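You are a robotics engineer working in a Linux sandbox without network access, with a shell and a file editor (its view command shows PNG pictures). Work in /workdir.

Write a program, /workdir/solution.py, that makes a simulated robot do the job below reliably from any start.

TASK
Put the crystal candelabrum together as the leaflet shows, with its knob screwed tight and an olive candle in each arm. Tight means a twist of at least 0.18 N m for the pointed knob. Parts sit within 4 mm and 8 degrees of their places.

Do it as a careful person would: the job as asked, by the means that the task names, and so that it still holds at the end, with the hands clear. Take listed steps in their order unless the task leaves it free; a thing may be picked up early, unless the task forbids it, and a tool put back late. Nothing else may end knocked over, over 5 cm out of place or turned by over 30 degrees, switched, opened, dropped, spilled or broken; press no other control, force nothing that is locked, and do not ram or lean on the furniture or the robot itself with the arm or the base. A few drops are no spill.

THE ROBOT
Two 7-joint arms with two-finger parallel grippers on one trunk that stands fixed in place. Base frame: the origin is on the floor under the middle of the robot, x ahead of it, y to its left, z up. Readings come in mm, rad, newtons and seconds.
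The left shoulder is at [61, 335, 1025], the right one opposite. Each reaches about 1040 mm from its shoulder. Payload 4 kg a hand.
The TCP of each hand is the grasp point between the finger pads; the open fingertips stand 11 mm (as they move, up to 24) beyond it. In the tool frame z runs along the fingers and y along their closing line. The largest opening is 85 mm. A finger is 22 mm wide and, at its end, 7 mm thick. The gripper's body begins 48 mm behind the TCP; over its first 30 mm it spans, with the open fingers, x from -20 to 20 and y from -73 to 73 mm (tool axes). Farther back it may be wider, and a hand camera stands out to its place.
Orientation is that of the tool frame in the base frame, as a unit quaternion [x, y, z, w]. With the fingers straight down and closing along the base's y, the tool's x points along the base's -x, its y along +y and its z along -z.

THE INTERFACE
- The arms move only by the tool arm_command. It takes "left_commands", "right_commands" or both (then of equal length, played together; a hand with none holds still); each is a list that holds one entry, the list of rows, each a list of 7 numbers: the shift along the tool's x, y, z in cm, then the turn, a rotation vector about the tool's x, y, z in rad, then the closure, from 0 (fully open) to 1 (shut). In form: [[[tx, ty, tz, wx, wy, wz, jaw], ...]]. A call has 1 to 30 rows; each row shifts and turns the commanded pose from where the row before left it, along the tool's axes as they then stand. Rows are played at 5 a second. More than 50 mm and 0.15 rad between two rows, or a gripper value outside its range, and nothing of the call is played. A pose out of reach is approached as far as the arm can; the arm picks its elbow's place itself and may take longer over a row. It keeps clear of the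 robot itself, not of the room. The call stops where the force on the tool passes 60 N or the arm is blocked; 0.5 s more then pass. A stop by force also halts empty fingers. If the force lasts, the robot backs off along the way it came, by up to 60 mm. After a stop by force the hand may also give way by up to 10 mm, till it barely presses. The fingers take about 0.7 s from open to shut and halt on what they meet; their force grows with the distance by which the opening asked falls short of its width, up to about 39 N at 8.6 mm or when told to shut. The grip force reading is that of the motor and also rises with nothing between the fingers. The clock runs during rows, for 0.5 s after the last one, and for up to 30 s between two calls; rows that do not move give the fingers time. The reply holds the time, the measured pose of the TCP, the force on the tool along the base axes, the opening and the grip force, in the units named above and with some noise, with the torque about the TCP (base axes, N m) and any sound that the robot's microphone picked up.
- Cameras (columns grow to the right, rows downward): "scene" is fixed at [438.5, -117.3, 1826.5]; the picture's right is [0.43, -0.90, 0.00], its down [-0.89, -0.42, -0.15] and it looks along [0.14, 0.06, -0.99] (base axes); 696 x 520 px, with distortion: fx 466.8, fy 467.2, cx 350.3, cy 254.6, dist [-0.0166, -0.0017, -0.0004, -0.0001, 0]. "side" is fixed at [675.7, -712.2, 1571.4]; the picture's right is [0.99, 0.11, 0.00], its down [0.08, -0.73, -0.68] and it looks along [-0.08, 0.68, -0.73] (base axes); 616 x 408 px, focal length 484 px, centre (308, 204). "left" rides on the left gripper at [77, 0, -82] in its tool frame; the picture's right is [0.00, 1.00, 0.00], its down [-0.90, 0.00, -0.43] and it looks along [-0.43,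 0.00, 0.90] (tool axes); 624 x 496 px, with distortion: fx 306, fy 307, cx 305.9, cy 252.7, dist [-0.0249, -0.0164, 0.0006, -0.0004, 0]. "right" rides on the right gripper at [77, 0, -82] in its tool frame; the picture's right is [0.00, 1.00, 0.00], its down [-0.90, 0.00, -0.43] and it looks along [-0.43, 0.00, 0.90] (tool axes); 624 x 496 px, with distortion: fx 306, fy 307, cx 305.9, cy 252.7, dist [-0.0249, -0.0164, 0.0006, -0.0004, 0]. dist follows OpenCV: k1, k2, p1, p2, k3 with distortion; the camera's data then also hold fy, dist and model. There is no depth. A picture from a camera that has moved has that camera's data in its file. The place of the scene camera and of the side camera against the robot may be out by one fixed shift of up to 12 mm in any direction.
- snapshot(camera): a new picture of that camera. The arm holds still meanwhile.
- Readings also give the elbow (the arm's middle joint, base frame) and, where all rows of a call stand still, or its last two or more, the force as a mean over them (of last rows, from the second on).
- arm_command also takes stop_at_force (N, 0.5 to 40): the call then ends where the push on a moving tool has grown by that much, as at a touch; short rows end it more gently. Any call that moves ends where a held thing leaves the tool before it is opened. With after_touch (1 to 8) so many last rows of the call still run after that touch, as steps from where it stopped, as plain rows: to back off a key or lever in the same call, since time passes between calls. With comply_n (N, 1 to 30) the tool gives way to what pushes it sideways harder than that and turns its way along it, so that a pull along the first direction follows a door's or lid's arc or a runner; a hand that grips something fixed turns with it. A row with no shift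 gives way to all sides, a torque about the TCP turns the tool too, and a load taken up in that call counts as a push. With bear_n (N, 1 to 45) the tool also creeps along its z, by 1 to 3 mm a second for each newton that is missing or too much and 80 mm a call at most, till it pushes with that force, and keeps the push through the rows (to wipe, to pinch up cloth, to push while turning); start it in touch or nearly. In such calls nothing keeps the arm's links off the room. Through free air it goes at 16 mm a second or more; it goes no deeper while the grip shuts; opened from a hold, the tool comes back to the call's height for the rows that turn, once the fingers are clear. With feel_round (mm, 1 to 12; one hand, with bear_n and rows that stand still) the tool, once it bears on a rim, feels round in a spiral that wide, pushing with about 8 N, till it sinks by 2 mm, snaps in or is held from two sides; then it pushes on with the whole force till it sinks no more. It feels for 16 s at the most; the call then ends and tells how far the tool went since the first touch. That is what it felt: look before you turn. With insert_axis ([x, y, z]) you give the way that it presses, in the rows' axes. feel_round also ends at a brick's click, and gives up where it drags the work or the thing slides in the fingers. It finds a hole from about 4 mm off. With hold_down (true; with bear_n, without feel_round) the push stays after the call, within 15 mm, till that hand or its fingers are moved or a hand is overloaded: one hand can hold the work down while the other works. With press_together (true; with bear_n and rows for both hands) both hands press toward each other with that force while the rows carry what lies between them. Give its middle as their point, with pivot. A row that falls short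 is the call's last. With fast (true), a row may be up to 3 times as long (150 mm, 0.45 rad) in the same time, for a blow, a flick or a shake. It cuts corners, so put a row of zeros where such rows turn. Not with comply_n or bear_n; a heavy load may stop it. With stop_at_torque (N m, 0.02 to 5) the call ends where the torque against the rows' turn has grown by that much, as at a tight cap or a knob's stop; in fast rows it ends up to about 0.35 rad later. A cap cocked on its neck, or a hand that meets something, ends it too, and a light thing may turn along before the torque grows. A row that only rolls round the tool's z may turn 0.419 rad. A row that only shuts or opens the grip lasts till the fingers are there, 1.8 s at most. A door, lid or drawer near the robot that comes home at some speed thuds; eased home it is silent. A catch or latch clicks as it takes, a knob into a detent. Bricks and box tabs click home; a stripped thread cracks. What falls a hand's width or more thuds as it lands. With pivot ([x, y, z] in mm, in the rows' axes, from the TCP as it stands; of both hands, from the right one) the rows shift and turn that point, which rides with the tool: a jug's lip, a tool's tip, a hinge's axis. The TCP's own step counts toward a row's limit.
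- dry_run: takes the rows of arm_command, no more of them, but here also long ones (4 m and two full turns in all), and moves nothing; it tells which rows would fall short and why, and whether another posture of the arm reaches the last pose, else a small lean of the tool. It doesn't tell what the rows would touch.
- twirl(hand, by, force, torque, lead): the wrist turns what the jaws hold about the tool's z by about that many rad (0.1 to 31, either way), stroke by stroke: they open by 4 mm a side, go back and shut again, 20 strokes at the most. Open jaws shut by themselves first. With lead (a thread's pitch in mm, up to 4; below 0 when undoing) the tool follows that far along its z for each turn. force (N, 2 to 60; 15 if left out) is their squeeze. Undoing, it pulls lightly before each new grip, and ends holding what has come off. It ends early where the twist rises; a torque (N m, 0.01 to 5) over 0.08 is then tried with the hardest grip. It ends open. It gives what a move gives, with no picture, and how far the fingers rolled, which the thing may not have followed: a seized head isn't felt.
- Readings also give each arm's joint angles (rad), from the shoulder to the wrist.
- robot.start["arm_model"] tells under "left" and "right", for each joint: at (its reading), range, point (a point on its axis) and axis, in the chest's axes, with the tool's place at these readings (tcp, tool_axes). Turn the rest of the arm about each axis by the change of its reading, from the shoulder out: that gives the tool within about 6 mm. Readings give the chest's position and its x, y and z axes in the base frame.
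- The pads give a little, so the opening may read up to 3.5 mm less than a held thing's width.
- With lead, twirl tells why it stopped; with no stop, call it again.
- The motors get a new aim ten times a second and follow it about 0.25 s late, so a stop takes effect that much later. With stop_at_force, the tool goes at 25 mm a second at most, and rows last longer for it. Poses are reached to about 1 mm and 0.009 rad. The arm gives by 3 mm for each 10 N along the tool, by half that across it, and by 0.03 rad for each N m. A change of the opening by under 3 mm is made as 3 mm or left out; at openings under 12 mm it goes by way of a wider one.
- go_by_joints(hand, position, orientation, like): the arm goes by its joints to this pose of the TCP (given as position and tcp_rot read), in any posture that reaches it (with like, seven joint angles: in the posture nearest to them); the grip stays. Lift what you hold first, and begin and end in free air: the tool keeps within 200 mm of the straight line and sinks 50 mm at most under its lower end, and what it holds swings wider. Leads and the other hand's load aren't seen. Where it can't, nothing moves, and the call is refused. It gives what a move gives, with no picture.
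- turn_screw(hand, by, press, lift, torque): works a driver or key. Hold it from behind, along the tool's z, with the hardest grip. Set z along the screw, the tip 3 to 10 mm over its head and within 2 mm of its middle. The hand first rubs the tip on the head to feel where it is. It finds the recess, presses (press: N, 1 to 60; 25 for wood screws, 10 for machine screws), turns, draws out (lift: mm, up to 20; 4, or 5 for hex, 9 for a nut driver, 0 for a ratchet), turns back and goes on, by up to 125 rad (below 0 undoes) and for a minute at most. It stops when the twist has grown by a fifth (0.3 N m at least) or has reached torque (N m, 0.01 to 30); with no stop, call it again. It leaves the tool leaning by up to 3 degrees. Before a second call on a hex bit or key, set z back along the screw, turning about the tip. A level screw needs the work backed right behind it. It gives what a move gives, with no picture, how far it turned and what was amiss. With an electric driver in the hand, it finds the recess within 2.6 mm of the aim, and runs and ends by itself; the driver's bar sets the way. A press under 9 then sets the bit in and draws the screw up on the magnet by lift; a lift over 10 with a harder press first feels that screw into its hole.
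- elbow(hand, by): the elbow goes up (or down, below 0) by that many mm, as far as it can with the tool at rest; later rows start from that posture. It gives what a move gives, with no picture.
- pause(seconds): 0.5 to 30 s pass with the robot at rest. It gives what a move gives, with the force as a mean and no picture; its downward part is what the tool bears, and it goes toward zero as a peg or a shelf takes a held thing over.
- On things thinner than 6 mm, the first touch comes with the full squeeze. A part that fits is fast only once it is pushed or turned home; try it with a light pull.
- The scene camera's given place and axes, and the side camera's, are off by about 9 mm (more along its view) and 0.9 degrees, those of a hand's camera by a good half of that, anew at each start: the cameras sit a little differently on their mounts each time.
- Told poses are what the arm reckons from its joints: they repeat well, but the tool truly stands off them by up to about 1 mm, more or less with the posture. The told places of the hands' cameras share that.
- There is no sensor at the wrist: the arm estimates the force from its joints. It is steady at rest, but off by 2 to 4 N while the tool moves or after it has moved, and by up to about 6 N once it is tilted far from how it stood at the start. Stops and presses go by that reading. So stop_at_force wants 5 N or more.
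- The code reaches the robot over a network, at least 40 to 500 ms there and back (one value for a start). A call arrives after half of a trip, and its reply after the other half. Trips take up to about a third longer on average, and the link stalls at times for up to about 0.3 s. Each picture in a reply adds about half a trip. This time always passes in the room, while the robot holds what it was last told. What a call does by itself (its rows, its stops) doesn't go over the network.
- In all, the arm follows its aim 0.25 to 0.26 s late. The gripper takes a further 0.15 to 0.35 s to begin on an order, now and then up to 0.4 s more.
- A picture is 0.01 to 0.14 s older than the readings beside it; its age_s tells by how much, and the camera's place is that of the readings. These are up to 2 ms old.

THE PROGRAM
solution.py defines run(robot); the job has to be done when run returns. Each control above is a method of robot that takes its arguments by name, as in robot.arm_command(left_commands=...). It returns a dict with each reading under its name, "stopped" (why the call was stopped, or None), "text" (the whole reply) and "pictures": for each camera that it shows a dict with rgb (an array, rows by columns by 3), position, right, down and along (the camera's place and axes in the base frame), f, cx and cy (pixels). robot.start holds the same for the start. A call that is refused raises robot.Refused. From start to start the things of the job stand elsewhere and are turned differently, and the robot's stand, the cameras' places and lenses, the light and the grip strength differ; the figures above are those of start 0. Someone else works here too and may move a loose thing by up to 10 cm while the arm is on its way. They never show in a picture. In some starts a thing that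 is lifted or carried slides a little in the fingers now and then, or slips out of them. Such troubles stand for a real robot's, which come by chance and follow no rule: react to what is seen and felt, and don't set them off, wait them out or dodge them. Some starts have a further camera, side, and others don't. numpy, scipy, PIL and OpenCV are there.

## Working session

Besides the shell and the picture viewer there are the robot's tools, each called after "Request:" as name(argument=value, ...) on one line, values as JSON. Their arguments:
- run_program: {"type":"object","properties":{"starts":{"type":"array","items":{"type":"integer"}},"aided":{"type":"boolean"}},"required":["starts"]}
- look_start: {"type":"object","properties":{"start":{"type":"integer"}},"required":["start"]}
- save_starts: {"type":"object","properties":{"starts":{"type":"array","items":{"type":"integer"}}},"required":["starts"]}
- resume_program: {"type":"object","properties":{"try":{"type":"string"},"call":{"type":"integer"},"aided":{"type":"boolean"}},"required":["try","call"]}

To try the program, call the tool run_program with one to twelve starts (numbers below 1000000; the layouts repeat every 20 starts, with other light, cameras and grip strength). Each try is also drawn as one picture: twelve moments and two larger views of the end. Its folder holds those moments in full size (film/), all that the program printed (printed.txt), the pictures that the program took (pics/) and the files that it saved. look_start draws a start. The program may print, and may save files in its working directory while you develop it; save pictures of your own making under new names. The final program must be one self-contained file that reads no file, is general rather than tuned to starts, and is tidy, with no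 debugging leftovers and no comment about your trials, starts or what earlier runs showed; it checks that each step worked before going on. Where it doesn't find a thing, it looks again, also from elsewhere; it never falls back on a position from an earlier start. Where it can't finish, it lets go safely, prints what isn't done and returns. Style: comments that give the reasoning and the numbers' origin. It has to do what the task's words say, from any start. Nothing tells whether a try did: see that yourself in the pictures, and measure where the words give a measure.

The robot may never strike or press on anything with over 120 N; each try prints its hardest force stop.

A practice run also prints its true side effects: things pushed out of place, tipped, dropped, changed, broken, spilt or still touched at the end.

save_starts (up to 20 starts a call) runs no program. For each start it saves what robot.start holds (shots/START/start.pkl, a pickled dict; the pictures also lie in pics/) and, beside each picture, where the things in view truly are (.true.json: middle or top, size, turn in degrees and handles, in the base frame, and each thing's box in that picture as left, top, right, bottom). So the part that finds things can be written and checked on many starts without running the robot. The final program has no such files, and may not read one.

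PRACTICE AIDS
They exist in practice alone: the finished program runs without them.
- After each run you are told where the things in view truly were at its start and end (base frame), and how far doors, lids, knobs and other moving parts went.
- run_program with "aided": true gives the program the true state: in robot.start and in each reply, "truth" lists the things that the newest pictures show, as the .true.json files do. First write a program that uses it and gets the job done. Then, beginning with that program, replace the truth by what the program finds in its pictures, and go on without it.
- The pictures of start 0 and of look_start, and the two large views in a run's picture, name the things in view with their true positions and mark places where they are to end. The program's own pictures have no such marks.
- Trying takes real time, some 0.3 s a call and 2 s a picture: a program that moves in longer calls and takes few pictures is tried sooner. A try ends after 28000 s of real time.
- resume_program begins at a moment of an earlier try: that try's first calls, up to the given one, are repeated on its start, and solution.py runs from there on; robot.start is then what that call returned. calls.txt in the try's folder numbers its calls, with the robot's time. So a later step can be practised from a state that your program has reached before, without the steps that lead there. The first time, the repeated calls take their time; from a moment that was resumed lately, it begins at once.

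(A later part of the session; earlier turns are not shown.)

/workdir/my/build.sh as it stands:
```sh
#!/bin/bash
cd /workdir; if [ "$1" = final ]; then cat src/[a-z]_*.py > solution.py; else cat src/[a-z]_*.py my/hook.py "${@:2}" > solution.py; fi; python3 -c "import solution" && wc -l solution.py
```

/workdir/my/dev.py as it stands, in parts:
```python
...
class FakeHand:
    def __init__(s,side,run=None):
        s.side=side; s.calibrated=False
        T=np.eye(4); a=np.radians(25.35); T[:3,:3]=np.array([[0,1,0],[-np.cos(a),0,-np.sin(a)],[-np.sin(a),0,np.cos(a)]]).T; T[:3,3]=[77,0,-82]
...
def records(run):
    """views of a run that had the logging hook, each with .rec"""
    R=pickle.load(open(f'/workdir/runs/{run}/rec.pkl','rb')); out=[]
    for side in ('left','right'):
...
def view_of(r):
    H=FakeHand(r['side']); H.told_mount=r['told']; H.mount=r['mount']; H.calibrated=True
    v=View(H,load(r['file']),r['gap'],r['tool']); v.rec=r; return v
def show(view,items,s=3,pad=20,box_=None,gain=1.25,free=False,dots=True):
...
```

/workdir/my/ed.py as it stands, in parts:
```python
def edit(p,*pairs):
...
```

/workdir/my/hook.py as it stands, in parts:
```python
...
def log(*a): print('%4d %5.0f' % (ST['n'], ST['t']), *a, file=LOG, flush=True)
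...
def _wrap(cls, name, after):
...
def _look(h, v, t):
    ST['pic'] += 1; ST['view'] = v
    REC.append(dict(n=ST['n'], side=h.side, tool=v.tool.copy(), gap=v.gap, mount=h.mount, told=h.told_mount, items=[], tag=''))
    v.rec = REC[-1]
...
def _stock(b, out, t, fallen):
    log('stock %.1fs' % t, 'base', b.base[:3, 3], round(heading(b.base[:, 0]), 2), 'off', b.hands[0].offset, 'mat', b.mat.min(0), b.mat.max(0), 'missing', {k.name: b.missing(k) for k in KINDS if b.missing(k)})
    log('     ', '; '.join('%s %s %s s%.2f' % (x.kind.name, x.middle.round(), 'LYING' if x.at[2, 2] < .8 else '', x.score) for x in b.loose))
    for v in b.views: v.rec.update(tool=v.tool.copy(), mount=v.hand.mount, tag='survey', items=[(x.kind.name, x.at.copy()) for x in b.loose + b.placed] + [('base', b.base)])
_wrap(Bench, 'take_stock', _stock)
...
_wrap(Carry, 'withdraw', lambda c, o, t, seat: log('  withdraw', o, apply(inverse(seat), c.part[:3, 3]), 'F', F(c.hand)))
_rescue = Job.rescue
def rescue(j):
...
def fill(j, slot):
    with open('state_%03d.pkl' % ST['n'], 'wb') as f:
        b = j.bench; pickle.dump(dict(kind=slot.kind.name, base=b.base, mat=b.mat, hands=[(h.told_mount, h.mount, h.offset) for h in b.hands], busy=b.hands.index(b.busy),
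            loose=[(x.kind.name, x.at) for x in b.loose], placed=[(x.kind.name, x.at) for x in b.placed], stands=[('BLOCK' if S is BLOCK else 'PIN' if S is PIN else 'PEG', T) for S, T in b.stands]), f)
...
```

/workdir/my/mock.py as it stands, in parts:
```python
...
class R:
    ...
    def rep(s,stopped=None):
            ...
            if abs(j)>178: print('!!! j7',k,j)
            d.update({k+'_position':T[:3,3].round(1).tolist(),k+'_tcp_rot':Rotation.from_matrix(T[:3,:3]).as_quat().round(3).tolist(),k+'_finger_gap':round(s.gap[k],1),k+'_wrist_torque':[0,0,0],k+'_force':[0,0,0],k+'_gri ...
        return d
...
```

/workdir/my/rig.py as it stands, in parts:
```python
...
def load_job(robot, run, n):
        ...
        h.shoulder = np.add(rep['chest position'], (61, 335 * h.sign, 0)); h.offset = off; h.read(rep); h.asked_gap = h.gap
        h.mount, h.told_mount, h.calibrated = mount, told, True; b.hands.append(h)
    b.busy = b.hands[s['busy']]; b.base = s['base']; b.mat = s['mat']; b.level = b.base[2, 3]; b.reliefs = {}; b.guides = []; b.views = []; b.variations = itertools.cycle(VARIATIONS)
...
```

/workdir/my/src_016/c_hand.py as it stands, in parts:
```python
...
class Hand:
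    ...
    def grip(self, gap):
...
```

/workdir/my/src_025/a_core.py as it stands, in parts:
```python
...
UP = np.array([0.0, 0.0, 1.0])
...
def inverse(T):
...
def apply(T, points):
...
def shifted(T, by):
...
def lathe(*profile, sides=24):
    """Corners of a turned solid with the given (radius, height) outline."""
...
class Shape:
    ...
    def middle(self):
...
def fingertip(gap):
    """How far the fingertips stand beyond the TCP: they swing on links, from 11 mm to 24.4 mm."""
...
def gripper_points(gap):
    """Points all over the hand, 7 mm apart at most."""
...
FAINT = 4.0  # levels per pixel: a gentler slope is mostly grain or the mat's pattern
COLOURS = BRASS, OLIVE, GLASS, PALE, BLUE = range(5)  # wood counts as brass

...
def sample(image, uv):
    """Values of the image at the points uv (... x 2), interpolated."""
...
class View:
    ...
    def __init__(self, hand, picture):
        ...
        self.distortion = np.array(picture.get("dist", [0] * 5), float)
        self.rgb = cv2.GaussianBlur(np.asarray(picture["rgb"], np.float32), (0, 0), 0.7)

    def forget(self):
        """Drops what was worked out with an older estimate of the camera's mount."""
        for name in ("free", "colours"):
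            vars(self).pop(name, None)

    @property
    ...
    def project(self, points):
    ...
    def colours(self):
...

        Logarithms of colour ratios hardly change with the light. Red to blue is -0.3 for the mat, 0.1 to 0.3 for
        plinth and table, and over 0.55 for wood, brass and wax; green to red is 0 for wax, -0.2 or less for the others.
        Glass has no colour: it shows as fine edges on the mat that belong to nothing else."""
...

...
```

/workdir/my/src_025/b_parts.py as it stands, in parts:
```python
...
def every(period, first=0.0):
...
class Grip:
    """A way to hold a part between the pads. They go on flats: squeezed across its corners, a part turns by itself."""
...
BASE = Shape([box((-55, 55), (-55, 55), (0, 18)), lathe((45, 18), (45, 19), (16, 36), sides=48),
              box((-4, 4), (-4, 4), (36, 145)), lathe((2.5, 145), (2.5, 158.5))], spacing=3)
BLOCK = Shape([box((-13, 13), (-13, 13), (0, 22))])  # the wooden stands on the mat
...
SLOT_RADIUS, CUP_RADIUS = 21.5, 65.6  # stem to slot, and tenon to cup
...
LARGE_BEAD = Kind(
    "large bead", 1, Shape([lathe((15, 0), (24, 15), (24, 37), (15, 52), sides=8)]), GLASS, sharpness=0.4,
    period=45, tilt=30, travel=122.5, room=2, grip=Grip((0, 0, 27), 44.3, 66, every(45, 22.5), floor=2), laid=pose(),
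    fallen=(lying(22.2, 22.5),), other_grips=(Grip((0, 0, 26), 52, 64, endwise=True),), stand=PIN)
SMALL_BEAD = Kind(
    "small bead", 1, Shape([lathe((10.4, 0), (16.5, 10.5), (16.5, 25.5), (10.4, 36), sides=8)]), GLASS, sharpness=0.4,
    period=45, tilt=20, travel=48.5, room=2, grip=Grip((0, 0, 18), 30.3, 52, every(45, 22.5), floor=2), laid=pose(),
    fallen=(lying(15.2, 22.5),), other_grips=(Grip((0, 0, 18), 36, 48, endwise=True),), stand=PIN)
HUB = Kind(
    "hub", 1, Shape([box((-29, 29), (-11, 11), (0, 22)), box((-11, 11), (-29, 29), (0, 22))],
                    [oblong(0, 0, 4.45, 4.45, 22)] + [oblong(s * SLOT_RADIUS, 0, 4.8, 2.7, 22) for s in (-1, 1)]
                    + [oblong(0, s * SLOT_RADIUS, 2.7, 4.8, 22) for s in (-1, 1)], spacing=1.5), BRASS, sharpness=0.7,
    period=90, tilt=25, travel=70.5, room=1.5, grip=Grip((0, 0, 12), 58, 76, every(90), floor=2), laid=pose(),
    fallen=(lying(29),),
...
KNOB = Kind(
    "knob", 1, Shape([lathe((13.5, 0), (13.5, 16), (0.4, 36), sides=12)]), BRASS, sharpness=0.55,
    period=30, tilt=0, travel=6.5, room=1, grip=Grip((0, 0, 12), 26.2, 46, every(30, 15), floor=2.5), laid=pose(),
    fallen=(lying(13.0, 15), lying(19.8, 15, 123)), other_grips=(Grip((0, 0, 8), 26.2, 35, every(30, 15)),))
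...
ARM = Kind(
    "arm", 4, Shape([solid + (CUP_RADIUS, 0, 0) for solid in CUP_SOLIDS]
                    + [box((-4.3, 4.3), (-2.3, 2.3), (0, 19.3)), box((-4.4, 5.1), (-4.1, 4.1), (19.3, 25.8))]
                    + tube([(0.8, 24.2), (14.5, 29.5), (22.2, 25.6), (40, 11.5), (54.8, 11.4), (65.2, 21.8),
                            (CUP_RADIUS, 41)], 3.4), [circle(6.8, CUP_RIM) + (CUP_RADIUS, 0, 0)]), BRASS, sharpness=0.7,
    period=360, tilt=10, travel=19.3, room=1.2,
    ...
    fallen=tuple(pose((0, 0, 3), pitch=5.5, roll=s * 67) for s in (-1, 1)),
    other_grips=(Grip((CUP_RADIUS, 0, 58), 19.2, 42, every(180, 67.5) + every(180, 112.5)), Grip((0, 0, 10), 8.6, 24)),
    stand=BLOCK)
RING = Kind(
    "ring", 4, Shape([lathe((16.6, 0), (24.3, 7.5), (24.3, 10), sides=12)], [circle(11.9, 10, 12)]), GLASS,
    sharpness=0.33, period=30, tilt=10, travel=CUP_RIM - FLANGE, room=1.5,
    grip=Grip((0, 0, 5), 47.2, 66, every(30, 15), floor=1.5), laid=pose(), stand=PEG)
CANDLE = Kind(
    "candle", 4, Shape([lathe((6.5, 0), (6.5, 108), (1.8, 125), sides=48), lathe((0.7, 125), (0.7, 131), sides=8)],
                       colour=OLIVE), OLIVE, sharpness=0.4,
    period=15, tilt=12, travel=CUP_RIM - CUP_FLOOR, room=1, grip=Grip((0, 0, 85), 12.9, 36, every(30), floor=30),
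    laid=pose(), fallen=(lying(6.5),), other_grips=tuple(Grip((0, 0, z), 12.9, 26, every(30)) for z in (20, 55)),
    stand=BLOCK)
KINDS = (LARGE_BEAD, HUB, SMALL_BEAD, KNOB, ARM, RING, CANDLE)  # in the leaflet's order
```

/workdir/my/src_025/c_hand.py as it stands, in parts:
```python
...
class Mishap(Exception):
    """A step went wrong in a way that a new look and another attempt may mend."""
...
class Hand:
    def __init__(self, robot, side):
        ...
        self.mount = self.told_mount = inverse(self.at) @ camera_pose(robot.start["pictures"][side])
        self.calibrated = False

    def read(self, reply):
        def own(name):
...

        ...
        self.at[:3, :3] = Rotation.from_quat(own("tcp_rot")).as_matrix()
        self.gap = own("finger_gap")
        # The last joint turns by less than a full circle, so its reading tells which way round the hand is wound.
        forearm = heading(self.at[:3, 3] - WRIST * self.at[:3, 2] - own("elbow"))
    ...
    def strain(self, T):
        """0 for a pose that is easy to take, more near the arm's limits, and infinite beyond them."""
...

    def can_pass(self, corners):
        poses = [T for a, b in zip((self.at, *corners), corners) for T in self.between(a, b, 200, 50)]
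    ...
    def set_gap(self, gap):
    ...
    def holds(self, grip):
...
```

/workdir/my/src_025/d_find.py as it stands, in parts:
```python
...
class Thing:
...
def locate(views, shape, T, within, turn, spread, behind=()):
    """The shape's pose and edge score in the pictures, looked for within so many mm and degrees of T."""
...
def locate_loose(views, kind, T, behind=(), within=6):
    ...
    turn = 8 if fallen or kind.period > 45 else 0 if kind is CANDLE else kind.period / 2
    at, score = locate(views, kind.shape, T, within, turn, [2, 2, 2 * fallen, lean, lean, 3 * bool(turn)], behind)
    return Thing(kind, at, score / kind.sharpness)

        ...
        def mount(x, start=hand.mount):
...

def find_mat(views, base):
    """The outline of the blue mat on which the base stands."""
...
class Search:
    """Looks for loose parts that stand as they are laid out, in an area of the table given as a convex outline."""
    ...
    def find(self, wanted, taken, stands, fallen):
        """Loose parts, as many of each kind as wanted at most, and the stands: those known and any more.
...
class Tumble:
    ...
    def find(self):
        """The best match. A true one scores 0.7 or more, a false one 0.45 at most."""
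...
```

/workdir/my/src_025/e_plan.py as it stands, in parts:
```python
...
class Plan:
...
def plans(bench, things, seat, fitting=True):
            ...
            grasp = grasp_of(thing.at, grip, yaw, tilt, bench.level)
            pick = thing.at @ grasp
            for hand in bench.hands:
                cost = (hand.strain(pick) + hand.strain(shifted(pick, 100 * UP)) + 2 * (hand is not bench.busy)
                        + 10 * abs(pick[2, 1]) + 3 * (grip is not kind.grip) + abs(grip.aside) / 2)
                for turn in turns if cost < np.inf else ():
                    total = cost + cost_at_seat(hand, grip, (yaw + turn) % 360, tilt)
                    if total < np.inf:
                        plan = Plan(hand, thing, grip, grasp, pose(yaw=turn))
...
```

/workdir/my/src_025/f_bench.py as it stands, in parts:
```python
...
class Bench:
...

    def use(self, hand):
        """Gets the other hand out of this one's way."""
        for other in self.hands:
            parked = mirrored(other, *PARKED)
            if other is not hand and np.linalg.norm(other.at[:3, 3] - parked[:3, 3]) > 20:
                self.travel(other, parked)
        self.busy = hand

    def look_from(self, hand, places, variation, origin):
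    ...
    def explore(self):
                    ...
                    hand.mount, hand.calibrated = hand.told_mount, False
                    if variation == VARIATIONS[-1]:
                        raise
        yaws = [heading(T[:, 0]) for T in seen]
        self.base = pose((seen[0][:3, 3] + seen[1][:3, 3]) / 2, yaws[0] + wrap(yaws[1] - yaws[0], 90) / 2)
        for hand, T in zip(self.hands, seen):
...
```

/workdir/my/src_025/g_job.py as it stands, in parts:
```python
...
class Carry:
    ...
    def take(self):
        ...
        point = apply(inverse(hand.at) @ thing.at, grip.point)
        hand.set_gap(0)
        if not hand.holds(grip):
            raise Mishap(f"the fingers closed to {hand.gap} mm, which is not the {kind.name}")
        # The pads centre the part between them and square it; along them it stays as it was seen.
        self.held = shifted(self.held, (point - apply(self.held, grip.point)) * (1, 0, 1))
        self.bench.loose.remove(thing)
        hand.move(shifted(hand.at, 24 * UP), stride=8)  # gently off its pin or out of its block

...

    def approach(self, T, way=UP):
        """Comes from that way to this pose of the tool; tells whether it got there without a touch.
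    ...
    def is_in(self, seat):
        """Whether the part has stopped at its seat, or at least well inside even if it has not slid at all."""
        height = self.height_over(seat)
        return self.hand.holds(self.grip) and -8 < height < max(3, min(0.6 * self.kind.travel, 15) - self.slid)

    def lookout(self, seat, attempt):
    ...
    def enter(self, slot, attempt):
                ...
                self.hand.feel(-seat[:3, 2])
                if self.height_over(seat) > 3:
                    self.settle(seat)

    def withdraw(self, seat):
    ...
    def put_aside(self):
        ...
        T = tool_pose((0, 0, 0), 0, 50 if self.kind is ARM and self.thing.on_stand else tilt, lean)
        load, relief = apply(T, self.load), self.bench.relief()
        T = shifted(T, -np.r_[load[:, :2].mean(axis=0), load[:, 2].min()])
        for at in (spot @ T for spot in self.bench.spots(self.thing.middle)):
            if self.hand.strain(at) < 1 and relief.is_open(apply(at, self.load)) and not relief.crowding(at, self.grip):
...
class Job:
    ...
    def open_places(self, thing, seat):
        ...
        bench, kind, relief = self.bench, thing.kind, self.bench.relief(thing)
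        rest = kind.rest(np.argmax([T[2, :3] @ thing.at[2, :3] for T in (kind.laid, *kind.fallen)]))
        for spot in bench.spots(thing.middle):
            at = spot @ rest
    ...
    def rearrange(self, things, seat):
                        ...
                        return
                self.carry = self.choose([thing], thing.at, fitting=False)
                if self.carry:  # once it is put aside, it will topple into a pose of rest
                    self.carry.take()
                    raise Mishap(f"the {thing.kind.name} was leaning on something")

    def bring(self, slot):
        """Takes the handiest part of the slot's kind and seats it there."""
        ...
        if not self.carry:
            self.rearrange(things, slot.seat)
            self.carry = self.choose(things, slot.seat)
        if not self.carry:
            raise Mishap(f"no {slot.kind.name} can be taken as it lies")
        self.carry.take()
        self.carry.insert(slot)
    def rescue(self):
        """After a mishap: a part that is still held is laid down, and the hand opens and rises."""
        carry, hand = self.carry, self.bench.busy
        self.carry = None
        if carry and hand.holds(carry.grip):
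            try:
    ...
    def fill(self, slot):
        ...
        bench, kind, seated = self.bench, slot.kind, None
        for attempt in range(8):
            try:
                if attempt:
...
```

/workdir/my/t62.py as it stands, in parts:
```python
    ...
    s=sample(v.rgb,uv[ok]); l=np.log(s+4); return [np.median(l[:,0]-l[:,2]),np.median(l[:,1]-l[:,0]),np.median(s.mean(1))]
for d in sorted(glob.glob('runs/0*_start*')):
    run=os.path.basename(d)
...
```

View /tmp/v.png

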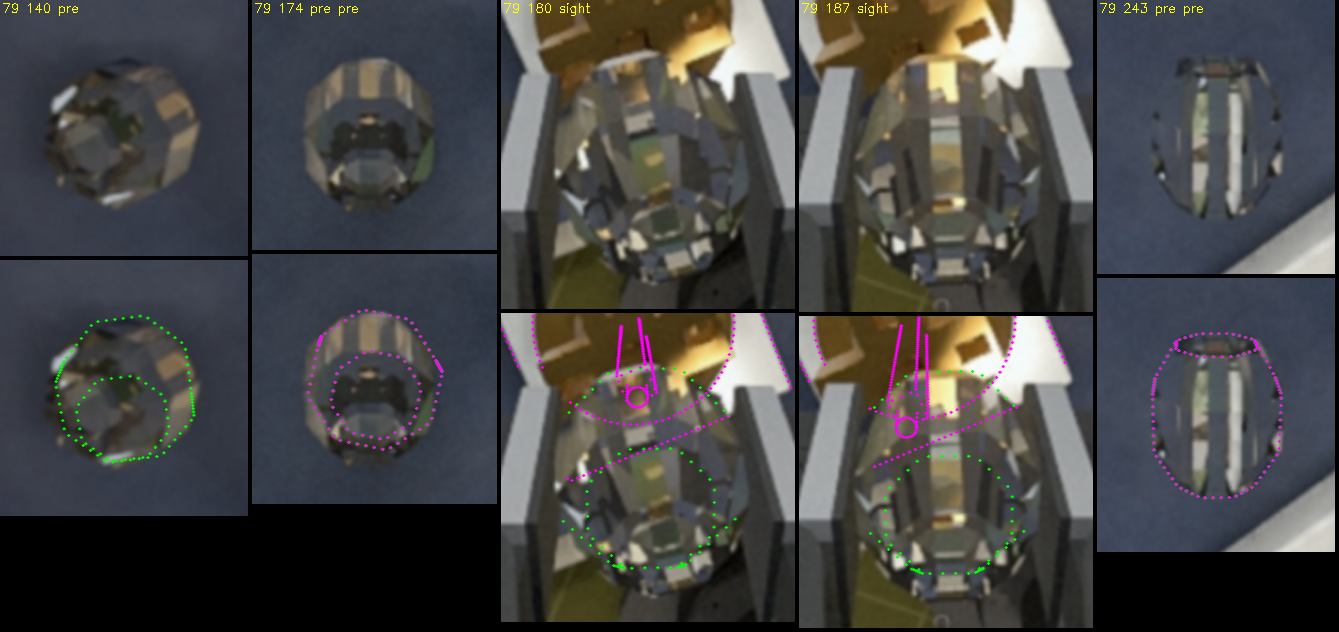

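```bash
cd /workdir; python3 - <<'EOF'
import pickle,glob,numpy as np
np.set_printoptions(suppress=True,precision=2,linewidth=200)
for f in sorted(glob.glob('runs/02[145]_start*/replies.pkl')):
    try: C=pickle.load(open(f,'rb'))
    except: continue
    out=[]
    for s in ('left','right'):
        J=np.array([[c[0]]+list(c[3][s+'_joint angles']) for c in C if s+'_joint angles' in c[3]])
        out.append('%s j3 %.1f..%.1f j5 %.1f..%.1f j6 %.1f..%.1f'%(s[0],J[:,3].min(),J[:,3].max(),J[:,5].min(),J[:,5].max(),J[:,6].min(),J[:,6].max()))
    print(f[5:16],*out,'short',[c[0] for c in C if c[1]=='arm_command' and 'out of reach' in c[3]['text']])
C=pickle.load(open('runs/025_start76/replies.pkl','rb'))
for c in C[-22:]:
    if 'right_joint angles' in c[3]: print(c[0],np.array(c[3]['right_position']),np.array(c[3]['right_joint angles']),np.array(c[3]['right_elbow']))
s=pickle.load(open(sorted(glob.glob('shots/*/start.pkl'))[0],'rb')); m=s['arm_model']; print([j['range'] for j in m['left']['joints']] if 'joints' in m['left'] else m['left'])
EOF
```

```text
021_start54 l j3 -0.7..1.0 j5 -0.8..0.3 j6 0.2..1.7 r j3 -1.0..0.5 j5 -0.5..0.4 j6 0.4..1.5 short []
021_start55 l j3 -0.8..0.6 j5 -0.7..0.4 j6 0.6..1.7 r j3 -1.0..0.6 j5 -0.5..0.3 j6 -0.2..1.5 short []
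021_start56 l j3 -0.8..1.1 j5 -0.8..0.6 j6 0.2..1.8 r j3 -1.0..0.5 j5 -0.6..0.4 j6 0.3..1.5 short []
021_start57 l j3 -1.5..0.7 j5 -0.6..0.5 j6 0.1..1.7 r j3 -1.5..0.5 j5 -0.4..0.9 j6 0.3..1.6 short []
021_start58 l j3 -0.7..1.1 j5 -0.8..0.4 j6 0.1..1.7 r j3 -1.2..0.5 j5 -0.4..0.5 j6 0.3..1.5 short []
021_start59 l j3 -1.9..0.9 j5 -0.7..0.8 j6 0.1..1.8 r j3 -1.2..0.5 j5 -0.4..0.6 j6 0.4..1.5 short []
024_start60 l j3 -0.9..1.0 j5 -0.8..0.6 j6 0.1..1.8 r j3 -1.3..0.5 j5 -0.4..0.6 j6 0.3..1.5 short []
024_start61 l j3 -0.6..1.2 j5 -0.9..0.4 j6 0.1..1.7 r j3 -1.1..0.6 j5 -0.5..0.5 j6 0.3..1.5 short []
024_start62 l j3 -0.9..0.9 j5 -0.7..0.6 j6 0.1..1.7 r j3 -1.0..0.5 j5 -0.4..0.4 j6 0.3..1.5 short []
024_start63 l j3 -0.7..1.2 j5 -0.9..0.5 j6 0.1..1.7 r j3 -1.0..0.6 j5 -0.5..0.3 j6 0.6..1.5 short []
024_start64 l j3 -0.9..0.9 j5 -0.7..0.6 j6 0.1..1.8 r j3 -1.0..0.5 j5 -0.5..0.6 j6 0.3..1.5 short []
024_start65 l j3 -0.7..1.0 j5 -0.8..0.5 j6 0.1..1.7 r j3 -1.1..0.6 j5 -0.4..0.4 j6 0.4..1.5 short []
024_start66 l j3 -1.0..0.7 j5 -0.7..0.7 j6 0.1..1.8 r j3 -0.9..0.6 j5 -0.5..0.3 j6 -0.2..1.5 short []
024_start67 l j3 -0.6..1.1 j5 -0.9..0.4 j6 0.1..1.7 r j3 -1.0..0.5 j5 -0.4..0.4 j6 0.4..1.5 short []
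024_start68 l j3 -0.7..1.1 j5 -0.8..0.5 j6 0.1..1.7 r j3 -0.9..0.5 j5 -0.4..0.4 j6 0.3..1.5 short []
024_start70 l j3 -0.8..1.1 j5 -0.8..0.5 j6 0.1..1.7 r j3 -1.2..0.5 j5 -0.4..0.5 j6 0.3..1.5 short []
024_start71 l j3 -0.9..0.9 j5 -0.7..0.6 j6 0.1..1.8 r j3 -0.9..0.5 j5 -0.5..0.4 j6 0.4..1.5 short []
025_start72 l j3 -0.7..2.0 j5 -1.6..0.3 j6 0.2..1.9 r j3 -0.8..0.6 j5 -0.5..0.4 j6 -0.2..1.5 short []
025_start73 l j3 -1.0..1.1 j5 -0.8..0.5 j6 0.1..1.7 r j3 -1.6..0.5 j5 -0.4..0.8 j6 0.3..1.6 short []
025_start74 l j3 -0.6..1.5 j5 -0.8..0.3 j6 0.2..1.7 r j3 -1.4..0.5 j5 -0.4..2.1 j6 0.3..1.5 short []
025_start75 l j3 -1.2..1.3 j5 -0.6..0.7 j6 -0.4..1.9 r j3 -1.2..0.6 j5 -0.5..0.5 j6 0.4..1.5 short []
025_start76 l j3 -0.9..1.1 j5 -0.8..0.5 j6 0.1..1.7 r j3 -2.3..0.5 j5 -2.7..0.8 j6 -2.0..1.8 short [469]
025_start77 l j3 -1.8..1.0 j5 -0.8..1.7 j6 0.1..1.9 r j3 -0.9..0.5 j5 -0.4..0.4 j6 0.3..1.8 short []
025_start78 l j3 -1.4..1.2 j5 -0.9..0.7 j6 0.1..1.9 r j3 -0.9..0.5 j5 -0.5..0.6 j6 0.1..1.5 short []
025_start79 l j3 -1.4..1.2 j5 -0.9..0.9 j6 0.3..1.9 r j3 -1.0..0.6 j5 -0.8..0.4 j6 0.5..1.5 short []
449 [ 399.7 -399.2 1059.6] [-0.63  0.13 -0.31  1.7  -0.14  1.34  1.75] [  98.  -365.1 1441.9]
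451 [ 399.8 -399.  1059.5] [-0.63  0.13 -0.31  1.7  -0.14  1.34  1.75] [  98.  -365.1 1441.9]
453 [ 583.9 -230.7  829. ] [-0.04  0.88 -0.66  2.28 -0.83 -1.13  0.73] [ 379.8 -349.  1297.2]
455 [ 586.5 -229.2  779.5] [-0.01  1.   -0.62  2.24 -0.77 -1.17  0.7 ] [ 412.9 -340.9 1254. ]
456 [ 586.9 -229.6  779.6] [-0.01  1.   -0.62  2.24 -0.77 -1.17  0.7 ] [ 412.1 -342.2 1253.8]
457 [ 586.9 -229.6  779.6] [-0.01  1.   -0.62  2.24 -0.77 -1.17  0.7 ] [ 412.1 -342.2 1253.8]
458 [ 585.7 -229.6  803.8] [-0.02  0.93 -0.63  2.25 -0.82 -1.11  0.73] [ 394. -343. 1281.]
459 [ 511.1   -2.7 1022.4] [-0.35  1.02 -1.47  1.38 -2.66 -1.12  0.96] [ 390.  -463.1 1249.8]
461 [ 513.7  -15.9 1008.3] [-0.37  1.03 -1.46  1.41 -2.64 -1.11  0.96] [ 388.  -471.  1248.2]
462 [ 513.7  -16.9 1003.4] [-0.38  1.04 -1.46  1.41 -2.64 -1.1   0.98] [ 391.1 -474.1 1241.9]
463 [ 513.5  -17.  1000.3] [-0.38  1.05 -1.46  1.42 -2.63 -1.1   0.98] [ 391.1 -474.1 1240.8]
464 [514.6 -16.6 976.5] [-0.38  1.08 -1.44  1.45 -2.61 -1.05  0.98] [ 396.9 -477.1 1230.2]
465 [514.5 -16.6 976.5] [-0.38  1.08 -1.44  1.45 -2.61 -1.05  0.98] [ 396.9 -476.9 1229.1]
466 [514.5 -16.5 976.5] [-0.38  1.08 -1.44  1.45 -2.61 -1.05  0.98] [ 397.  -477.  1230.2]
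467 [ 514.6  -16.8 1048.7] [-0.37  1.   -1.51  1.33 -2.67 -1.2   0.96] [ 383.  -466.  1258.1]
469 [ 411.  -359.  1057.8] [-0.84  1.18 -2.28  1.72 -2.15 -2.05  3.06] [ 305.1 -629.  1190.9]
{'at': [0.13055, 0.3358, -0.48101, 1.50709, 0.15743, 1.33762, 2.51659], 'range': [[-3.05433, 3.05433], [-2.19911, 2.19911], [-3.05433, 3.05433], [0.03491, 2.53073], [-3.05433, 3.05433], [-2.04204, 2.04204], [-3.05433, 3.05433]], 'point': [[60.0, 330.0, -128.4], [60.7, 335.3, 0.0], [130.3, 332.6, 198.6], [195.5, 318.4, 398.2], [356.4, 194.5, 351.0], [439.9, 134.0, 326.4], [439.8, 133.9, 159.0]], 'axis': [[0.0, 0.0, -1.0], [0.1302, 0.9915, 0.0], [0.3267, -0.0429, 0.9441], [0.5485, 0.8222, -0.1525], [0.7889, -0.5692, -0.2315], [0.5851, 0.8109, 0.0001], [-0.0003, 0.0003, -1.0]], 'slides': [False, False, False, False, False, False, False], 'tcp': [439.7, 134.0, 16.9], 'tool_axes': [[-1.0, 0.0, 0.0003], [0.0, 1.0, 0.0003], [-0.0003, 0.0003, -1.0]]}
```

```bash
cd /workdir/my; python3 - <<'EOF'
from ed import edit
edit('src/a_core.py',
('''        self.rgb = cv2.GaussianBlur(np.asarray(picture["rgb"], np.float32), (0, 0), 0.7)

    def forget(self):
        """Drops what was worked out with an older estimate of the camera's mount."""
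        for name in ("free", "colours"):
            vars(self).pop(name, None)
''','''        self.raw = np.asarray(picture["rgb"])

    def forget(self):
        """Drops what was worked out with an older estimate of the camera's mount and colour balance."""
        for name in ("rgb", "free", "tensor", "colours"):
            vars(self).pop(name, None)

    @cached_property
    def rgb(self):
        return cv2.GaussianBlur((self.raw * self.hand.balance).astype(np.float32), (0, 0), 0.7)
'''),
('''COLOURS = BRASS,''','''MAT_COLOUR = np.array([52, 56, 71])  # as an average camera shows it; each camera is balanced to match
COLOURS = BRASS,'''),
('''Red to blue is -0.3 for the mat, 0.1 to 0.3 for
        plinth and table, and over 0.55 for wood,''','''Red to blue is -0.3 for the mat, 0.1 to 0.3 for
        plinth and table, and over 0.5 for wood,'''))
edit('src/b_parts.py',
('''    other_grips=(Grip((CUP_RADIUS, 0, 58), 19.2, 42, every(180, 67.5) + every(180, 112.5)), Grip((0, 0, 10), 8.6, 24)),
''','''    other_grips=(Grip((CUP_RADIUS, 0, 58), 19.2, 42, every(180, 67.5) + every(180, 112.5)), Grip((0, 0, 10), 8.6, 24),
                 Grip((47.4, 0, 11.4), 6.8, 20, endwise=True)),
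'''))
edit('src/c_hand.py',
('''        self.calibrated = False
''','''        self.balance, self.calibrated = np.ones(3), False
'''),
('''        self.gap = own("finger_gap")
''','''        self.gap, self.bend = own("finger_gap"), own("joint angles")[5]  # the wrist is normally bent the positive way
'''),
('''    def can_pass(self''','''    def straighten_out(self, T):
        """Goes to the pose by the joints, and into the usual posture: elbow up, wrist bent down."""
        self.read(self.robot.go_by_joints(
            hand=self.side, position=(T[:3, 3] - self.offset).tolist(), like=[0, 0.3, 0, 1.5, 0, 1.35, 0],
            orientation=Rotation.from_matrix(T[:3, :3]).as_quat().tolist()))

    def can_pass(self'''))
edit('src/d_find.py',
('''    at, score = locate(views, kind.shape, T, within, turn, [2, 2, 2 * fallen, lean, lean, 3 * bool(turn)], behind)
''','''    rise = 2.0 if fallen and len(views) > 1 else 0.0  # one picture doesn't tell the height
    at, score = locate(views, kind.shape, T, within, turn, [2, 2, rise, lean, lean, 3 * bool(turn)], behind)
'''),
('''def find_mat(views, base):''','''def balance_colours(hand, views, base):
    """Scales the camera's red, green and blue so that the mat round the base has its usual colour."""
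    points = apply(base, lathe((82, 0), (92, 0), sides=60))
    shown = np.vstack([sample(v.raw, v.project(points))[sample(v.free, v.project(points)) > 0] for v in views])
    hand.balance = MAT_COLOUR / np.median(shown, axis=0)
    for view in views:
        view.forget()


def find_mat(views, base):'''))
edit('src/e_plan.py',
('''            pick = thing.at @ grasp
            for hand in bench.hands:
                cost = (hand.strain(pick) + hand.strain(shifted(pick, 100 * UP)) + 2 * (hand is not bench.busy)
                        + 10 * abs(pick[2, 1]) + 3 * (grip is not kind.grip) + abs(grip.aside) / 2)
''','''            pick = thing.at @ grasp
            bite = fingertip(grip.width) - apply(inverse(grasp), grip.point)[2]  # how far the pads reach past the point
            makeshift = 0 if grip is kind.grip else 3 + abs(grip.aside) / 2 + 2 * max(0, 3 - bite)
            for hand in bench.hands:
                cost = (hand.strain(pick) + hand.strain(shifted(pick, 100 * UP)) + 2 * (hand is not bench.busy)
                        + 10 * abs(pick[2, 1]) + makeshift)
'''))
edit('src/f_bench.py',
('''    def use(self, hand):
        """Gets the other hand out of this one's way."""
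        for other in self.hands:
            parked = mirrored(other, *PARKED)
            if other is not hand and np.linalg.norm(other.at[:3, 3] - parked[:3, 3]) > 20:
                self.travel(other, parked)
        self.busy = hand
''','''    def park(self, hand):
        """Takes the hand off the table. A steep grip can leave the wrist flipped over; that is undone there."""
        parked = mirrored(hand, *PARKED)
        try:
            if np.linalg.norm(hand.at[:3, 3] - parked[:3, 3]) > 20:
                self.travel(hand, parked)
        except Mishap:
            if hand.bend > 0:
                raise
        if hand.bend < 0:
            hand.straighten_out(parked)

    def use(self, hand):
        """Gets this hand ready, and the other one out of its way."""
        for other in sorted(self.hands, key=lambda h: h is not self.busy):
            if other is not hand or other.bend < 0:
                self.park(other)
        self.busy = hand
'''),
('''                    if variation == VARIATIONS[-1]:
                        raise
''','''                    if variation == VARIATIONS[-1]:
                        raise
            balance_colours(hand, [v for v in self.views if v.hand is hand], seen[-1])
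'''))
edit('src/g_job.py',
('''        hand.set_gap(0)
        if not hand.holds(grip):
''','''        hand.set_gap(0)
        self.bench.loose.remove(thing)
        if not hand.holds(grip):
'''),
('''(1, 0, 1))
        self.bench.loose.remove(thing)
''','''(1, 0, 1))
'''),
('''    def approach(self''','''    def is_astray(self, seat):
        return np.linalg.norm(apply(inverse(seat), self.part[:3, 3])[:2]) > 8

    def approach(self'''),
('''        height = self.height_over(seat)
        return self.hand.holds(self.grip) and -8 < height < max(3, min(0.6 * self.kind.travel, 15) - self.slid)
''','''        deep = -8 < self.height_over(seat) < max(3, min(0.6 * self.kind.travel, 15) - self.slid)
        return deep and self.hand.holds(self.grip) and not self.is_astray(seat)
'''),
('''                if self.height_over(seat) > 3:
                    self.settle(seat)
''','''                if self.height_over(seat) > 3 and not self.is_astray(seat):
                    self.settle(seat)
'''),
('''        load, relief = apply(T, self.load), self.bench.relief()
        T = shifted(T, -np.r_[load[:, :2].mean(axis=0), load[:, 2].min()])
''','''        load, fingers = apply(T, self.load), apply(T, gripper_points(self.grip.width))
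        T = shifted(T, -np.r_[load[:, :2].mean(axis=0), min(load[:, 2].min(), fingers[:, 2].min() - 4)])
        relief = self.bench.relief()
'''),
('''        rest = kind.rest(np.argmax([T[2, :3] @ thing.at[2, :3] for T in (kind.laid, *kind.fallen)]))
''','''        rests = [kind.rest(i) for i in range(kind.stand is BLOCK, 1 + len(kind.fallen))]  # those without a block
        rest = max(rests, key=lambda T: T[2, :3] @ thing.at[2, :3])
'''),
('''                self.carry = self.choose([thing], thing.at, fitting=False)
                if self.carry:  # once it is put aside, it will topple into a pose of rest
                    self.carry.take()
                    raise Mishap(f"the {thing.kind.name} was leaning on something")
''','''                self.carry = self.choose([thing], thing.at, fitting=False)
                if self.carry:  # it leans on something; on the open mat it will topple into a pose of rest
                    self.carry.take()
                    self.carry.put_aside()
                    return
'''),
('''            self.rearrange(things, slot.seat)
            self.carry = self.choose(things, slot.seat)
        if not self.carry:
            raise Mishap(f"no {slot.kind.name} can be taken as it lies")
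''','''            self.rearrange(things, slot.seat)
            raise Mishap(f"no {slot.kind.name} could be taken as it lay")
'''),
('''        """After a mishap: a part that is still held is laid down, and the hand opens and rises."""''',
'''        """After a mishap: a part that is still held, even askew, is laid down, and the hand opens and rises."""'''),
('''        if carry and hand.holds(carry.grip):''','''        if carry and hand.asked_gap == 0 and abs(hand.gap - carry.grip.width) < 3.5 + carry.grip.width / 8:'''),
('''        for attempt in range(8):
            try:''','''        for attempt in range(10):
            try:'''))
edit('my/hook.py',("mount=h.mount, told","balance=h.balance, mount=h.mount, told"),("mount=v.hand.mount, tag","mount=v.hand.mount, balance=v.hand.balance, tag"),
("hands=[(h.told_mount, h.mount, h.offset) for h in b.hands],","hands=[(h.told_mount, h.mount, h.offset) for h in b.hands], balances=[h.balance for h in b.hands],"),
("'off', b.hands[0].offset,","'off', b.hands[0].offset, 'bal', [(100 * h.balance).round() for h in b.hands],"),
("_rescue = Job.rescue","_wrap(Hand, 'straighten_out', lambda h, o, t, T: log('  STRAIGHTEN', h.side, h.at[:3, 3], ST['rep'][h.side + '_joint angles']))\n_rescue = Job.rescue"))
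edit('my/dev.py',("s.side=side; s.calibrated=False","s.side=side; s.calibrated=False; s.balance=np.ones(3)"),("H.calibrated=True\n","H.calibrated=True; H.balance=r.get('balance',np.ones(3))\n"))
edit('my/rig.py',("h.mount, h.told_mount, h.calibrated = mount, told, True;","h.mount, h.told_mount, h.calibrated = mount, told, True; h.balance = s.get('balances', [np.ones(3)] * 2)[side == 'left'];"))
edit('my/mock.py',("[0]*6+[np.radians(j)]","[0]*5+[1,np.radians(j)]"))
EOF
cd ..; cat > my/t63.py <<'EOF'
"""first stock-taking on all recorded starts, with and without colour balance"""
from dev import *
TRUE={LARGE_BEAD:[(670,125)],HUB:[(575,125)],SMALL_BEAD:[(660,-135)],KNOB:[(575,-135)],ARM:[(x,252.5) for x in (565,627,689,751)],RING:[(x,y) for x in (710,792) for y in (-220,-315)],CANDLE:[(x,y) for x in (560,625) for y in (-230,-310)]}
runs=[os.path.basename(d) for d in sorted(glob.glob('runs/0*_start*')) if os.path.exists(d+'/rec.pkl') and int(os.path.basename(d)[:3]) in (15,16,17,20,21,24,25)]
k,n=map(int,sys.argv[1:3])
for run in runs[k::n]:
    R=[r for r in records(run) if r['tag'].startswith('survey') and r['n']<33]
    if not R: continue
    base=[T for kk,T in R[0]['items'] if kk=='base'][0]; out=[]
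    for bal in (0,1):
        vs=[view_of(r) for r in R]; H={}
        for v in vs: v.hand=H.setdefault(v.rec['side'],v.hand)
        if bal:
            for h in H.values(): balance_colours(h,[v for v in vs if v.hand is h],base)
        mat=find_mat(vs,base)
        things,st=Search(vs,mat,base[2,3]).find({k:k.count for k in KINDS},[(BASE,base)],[],False)
        sc=[min([max([t.score for t in things if t.kind is k and np.linalg.norm(t.middle[:2]-p)<7] or [0]) for p in TRUE[k]]) for k in KINDS]
        false=[t.kind.name for t in things if min(np.linalg.norm(t.middle[:2]-p) for p in TRUE[t.kind])>=7]
        out.append(' '.join('%.2f'%s for s in sc)+' %s mat %s'%(false or '',np.r_[mat.min(0),mat.max(0)].round().astype(int)))
    print(run[-2:],*out,sep=' | ',flush=True)
EOF
(python3 my/t63.py 0 2 > /tmp/a.txt 2>&1 &); python3 my/t63.py 1 2 > /tmp/b.txt 2>&1; sleep 15; sort /tmp/a.txt /tmp/b.txt
```

```text
32 | 0.95 1.26 0.99 1.11 0.70 0.85 0.78  mat [ 522 -365  867  345] | 0.94 1.28 1.00 1.18 0.70 0.91 0.85  mat [ 522 -365  862  345]
33 | 0.70 1.42 0.87 1.20 0.72 0.82 0.76  mat [ 526 -365  866  345] | 0.72 1.44 0.82 1.19 0.72 0.76 0.90  mat [ 526 -365  866  345]
34 | 0.76 1.29 1.11 1.27 0.71 0.98 0.79  mat [ 525 -365  865  345] | 0.78 1.29 1.12 1.25 0.71 0.92 0.90  mat [ 525 -365  865  345]
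35 | 0.78 1.19 1.43 1.26 0.74 0.75 1.02  mat [ 525 -364  865  346] | 0.70 1.25 1.14 1.26 0.71 0.65 1.03  mat [ 525 -364  865  346]
36 | 0.89 1.28 0.92 1.21 0.75 0.64 0.79  mat [ 525 -365  865  345] | 0.84 1.35 0.63 1.26 0.73 0.52 0.80  mat [ 525 -365  865  345]
37 | 0.86 1.28 1.08 1.20 0.71 1.05 0.90  mat [ 526 -364  866  346] | 0.80 1.35 0.90 1.26 0.69 1.00 0.88  mat [ 526 -364  866  346]
39 | 0.82 1.40 1.07 1.23 0.67 0.68 0.87  mat [ 525 -365  865  345] | 0.81 1.40 1.09 1.23 0.67 0.71 0.87  mat [ 525 -365  865  345]
40 | 0.81 1.28 1.05 1.29 0.71 0.96 0.95  mat [ 526 -364  866  346] | 0.78 1.32 0.94 1.30 0.71 0.89 0.94  mat [ 526 -364  866  346]
41 | 0.93 1.43 1.23 1.25 0.73 0.91 0.87  mat [ 525 -365  870  345] | 0.87 1.46 1.02 1.30 0.71 0.91 0.88  mat [ 525 -365  865  345]
42 | 0.75 1.36 0.79 1.17 0.70 0.50 0.91  mat [ 525 -365  865  350] | 0.67 1.37 0.67 1.22 0.69 0.53 0.88  mat [ 525 -365  865  350]
43 | 0.79 1.26 0.67 1.09 0.72 0.69 0.74  mat [ 524 -365  864  345] | 0.83 1.31 0.66 1.24 0.72 0.77 0.78  mat [ 524 -365  869  345]
44 | 0.89 1.19 1.05 1.21 0.74 0.63 0.83  mat [ 525 -371  865  344] | 0.78 1.05 1.01 1.29 0.72 0.78 0.86  mat [ 525 -366  865  344]
45 | 0.96 1.40 0.98 1.19 0.70 0.64 0.95  mat [ 526 -365  866  345] | 0.92 1.41 0.90 1.20 0.70 0.64 0.88  mat [ 526 -365  866  345]
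46 | 0.73 1.35 0.93 1.19 0.73 0.72 0.92  mat [ 524 -366  864  344] | 0.73 1.39 0.81 1.20 0.73 0.66 0.88  mat [ 524 -366  864  344]
47 | 0.75 1.31 1.36 1.24 0.71 0.94 0.94  mat [ 525 -369  865  346] | 0.73 1.36 1.07 1.25 0.69 0.75 0.93  mat [ 525 -369  865  346]
48 | 0.94 1.36 0.96 1.23 0.70 0.83 0.91  mat [ 526 -365  866  345] | 1.00 1.38 0.95 1.23 0.71 0.81 0.94  mat [ 526 -365  866  345]
49 | 0.90 1.38 1.04 1.23 0.69 0.82 0.89  mat [ 525 -365  865  345] | 0.82 1.38 0.90 1.20 0.68 0.78 0.82  mat [ 525 -365  865  345]
50 | 0.84 1.25 1.26 1.17 0.72 0.74 0.96  mat [ 525 -365  865  345] | 0.77 1.30 0.95 1.24 0.70 0.74 0.92  mat [ 525 -365  865  345]
51 | 0.67 1.29 0.00 1.19 0.72 0.00 0.85  mat [ 525 -364  865  346] | 0.70 1.25 0.64 1.24 0.73 0.59 0.84  mat [ 525 -364  865  346]
52 | 0.78 1.23 1.18 1.16 0.70 0.81 0.92  mat [ 525 -370  865  345] | 0.67 1.30 0.72 1.17 0.69 0.74 0.87  mat [ 525 -365  865  345]
53 | 0.82 1.37 0.94 1.21 0.71 0.96 0.92  mat [ 525 -365  865  345] | 0.82 1.38 0.90 1.19 0.71 0.94 0.92  mat [ 525 -365  865  345]
54 | 1.01 1.39 0.91 1.13 0.67 0.60 0.88  mat [ 526 -365  866  345] | 0.91 1.39 0.80 1.18 0.66 0.62 0.89  mat [ 526 -365  866  345]
55 | 0.79 1.35 0.89 1.19 0.66 0.00 0.84  mat [ 521 -369  866  346] | 0.77 1.33 0.95 1.25 0.67 0.54 0.86  mat [ 521 -369  866  346]
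56 | 0.95 1.33 0.83 1.27 0.71 0.74 0.69  mat [ 525 -365  865  345] | 1.03 1.35 0.92 1.40 0.72 0.83 0.88  mat [ 525 -365  865  345]
57 | 0.92 1.21 1.26 1.29 0.75 1.03 0.90  mat [ 525 -365  865  345] | 0.87 1.20 1.06 1.27 0.72 0.92 0.88  mat [ 525 -365  865  345]
58 | 0.83 1.41 0.97 1.30 0.70 0.73 0.93  mat [ 525 -365  865  345] | 0.79 1.39 0.97 1.30 0.70 0.79 0.89  mat [ 525 -365  865  345]
59 | 0.84 1.33 0.90 1.28 0.73 0.68 0.91  mat [ 525 -365  865  345] | 0.91 1.33 0.98 1.24 0.74 0.64 0.90  mat [ 525 -365  865  345]
60 | 0.84 1.35 0.97 1.12 0.66 0.83 0.83  mat [ 526 -365  866  345] | 0.89 1.34 1.07 1.15 0.67 0.92 0.88  mat [ 526 -365  866  345]
61 | 0.86 1.45 0.87 1.17 0.68 0.71 0.85  mat [ 525 -365  865  345] | 0.88 1.47 0.77 1.20 0.69 0.67 0.87  mat [ 525 -365  865  345]
62 | 0.84 1.31 1.15 1.28 0.68 0.68 0.92  mat [ 526 -370  866  345] | 0.78 1.30 1.14 1.30 0.68 0.79 0.87  mat [ 526 -365  866  345]
63 | 0.74 1.10 0.95 1.23 0.74 0.58 0.91  mat [ 525 -365  865  345] | 0.77 0.99 0.92 1.22 0.66 0.82 0.88  mat [ 525 -365  865  345]
64 | 0.81 1.26 1.13 1.16 0.72 0.77 0.87  mat [ 525 -370  865  345] | 0.72 1.30 0.90 1.20 0.71 0.79 0.90  mat [ 525 -365  865  345]
65 | 0.92 1.30 1.20 1.33 0.80 1.13 0.86  mat [ 525 -365  865  345] | 0.97 1.35 1.10 1.31 0.81 0.91 0.91  mat [ 525 -365  865  345]
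66 | 0.69 1.37 0.73 1.12 0.69 0.00 0.81  mat [ 525 -364  865  346] | 0.65 1.41 0.57 1.18 0.69 0.00 0.82  mat [ 525 -364  865  346]
67 | 0.96 1.41 1.18 1.20 0.76 1.05 0.83  mat [ 525 -365  865  345] | 0.94 1.42 1.10 1.19 0.75 0.98 0.82  mat [ 525 -365  865  345]
68 | 0.82 1.37 0.74 1.25 0.70 0.66 0.91  mat [ 525 -365  865  345] | 0.88 1.34 0.90 1.26 0.70 0.76 0.93  mat [ 525 -365  865  345]
70 | 0.71 1.34 0.73 1.24 0.70 0.77 0.77  mat [ 524 -366  864  344] | 0.74 1.35 0.75 1.23 0.70 0.71 0.85  mat [ 524 -366  864  344]
71 | 0.85 1.30 0.98 1.26 0.69 0.75 0.78  mat [ 526 -365  866  345] | 0.85 1.33 0.75 1.17 0.66 0.54 0.74  mat [ 526 -365  866  345]
72 | 0.63 1.23 0.00 1.25 0.70 0.54 0.00  mat [ 524 -364  864  346] | 0.74 1.22 0.91 1.22 0.73 0.55 0.80  mat [ 524 -364  864  346]
73 | 0.95 1.38 1.03 1.17 0.71 0.63 0.81  mat [ 525 -365  865  345] | 0.92 1.41 0.95 1.20 0.69 0.58 0.78  mat [ 525 -365  865  345]
74 | 1.01 1.39 1.01 1.19 0.69 0.82 0.87  mat [ 525 -365  865  345] | 0.93 1.36 0.94 1.20 0.68 0.89 0.91  mat [ 525 -365  865  345]
75 | 0.83 1.36 0.93 1.10 0.68 0.56 0.86  mat [ 524 -364  869  346] | 0.77 1.39 0.77 1.15 0.67 0.54 0.91  mat [ 524 -364  869  346]
76 | 0.89 1.29 1.17 1.24 0.72 0.86 0.82  mat [ 526 -365  866  345] | 0.90 1.39 0.85 1.23 0.70 0.63 0.80  mat [ 526 -365  866  345]
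77 | 0.83 1.37 1.09 1.15 0.80 0.62 0.83  mat [ 525 -365  865  345] | 0.83 1.40 1.00 1.23 0.81 0.62 0.86  mat [ 525 -365  865  345]
78 | 0.88 1.45 1.00 1.21 0.71 0.00 0.84  mat [ 525 -365  865  345] | 0.79 1.47 0.76 1.26 0.72 0.00 0.85  mat [ 525 -365  865  345]
79 | 0.96 1.41 1.01 1.16 0.74 0.62 0.84  mat [ 525 -365  865  345] | 0.95 1.44 0.89 1.22 0.74 0.59 0.89  mat [ 525 -365  865  345]
```

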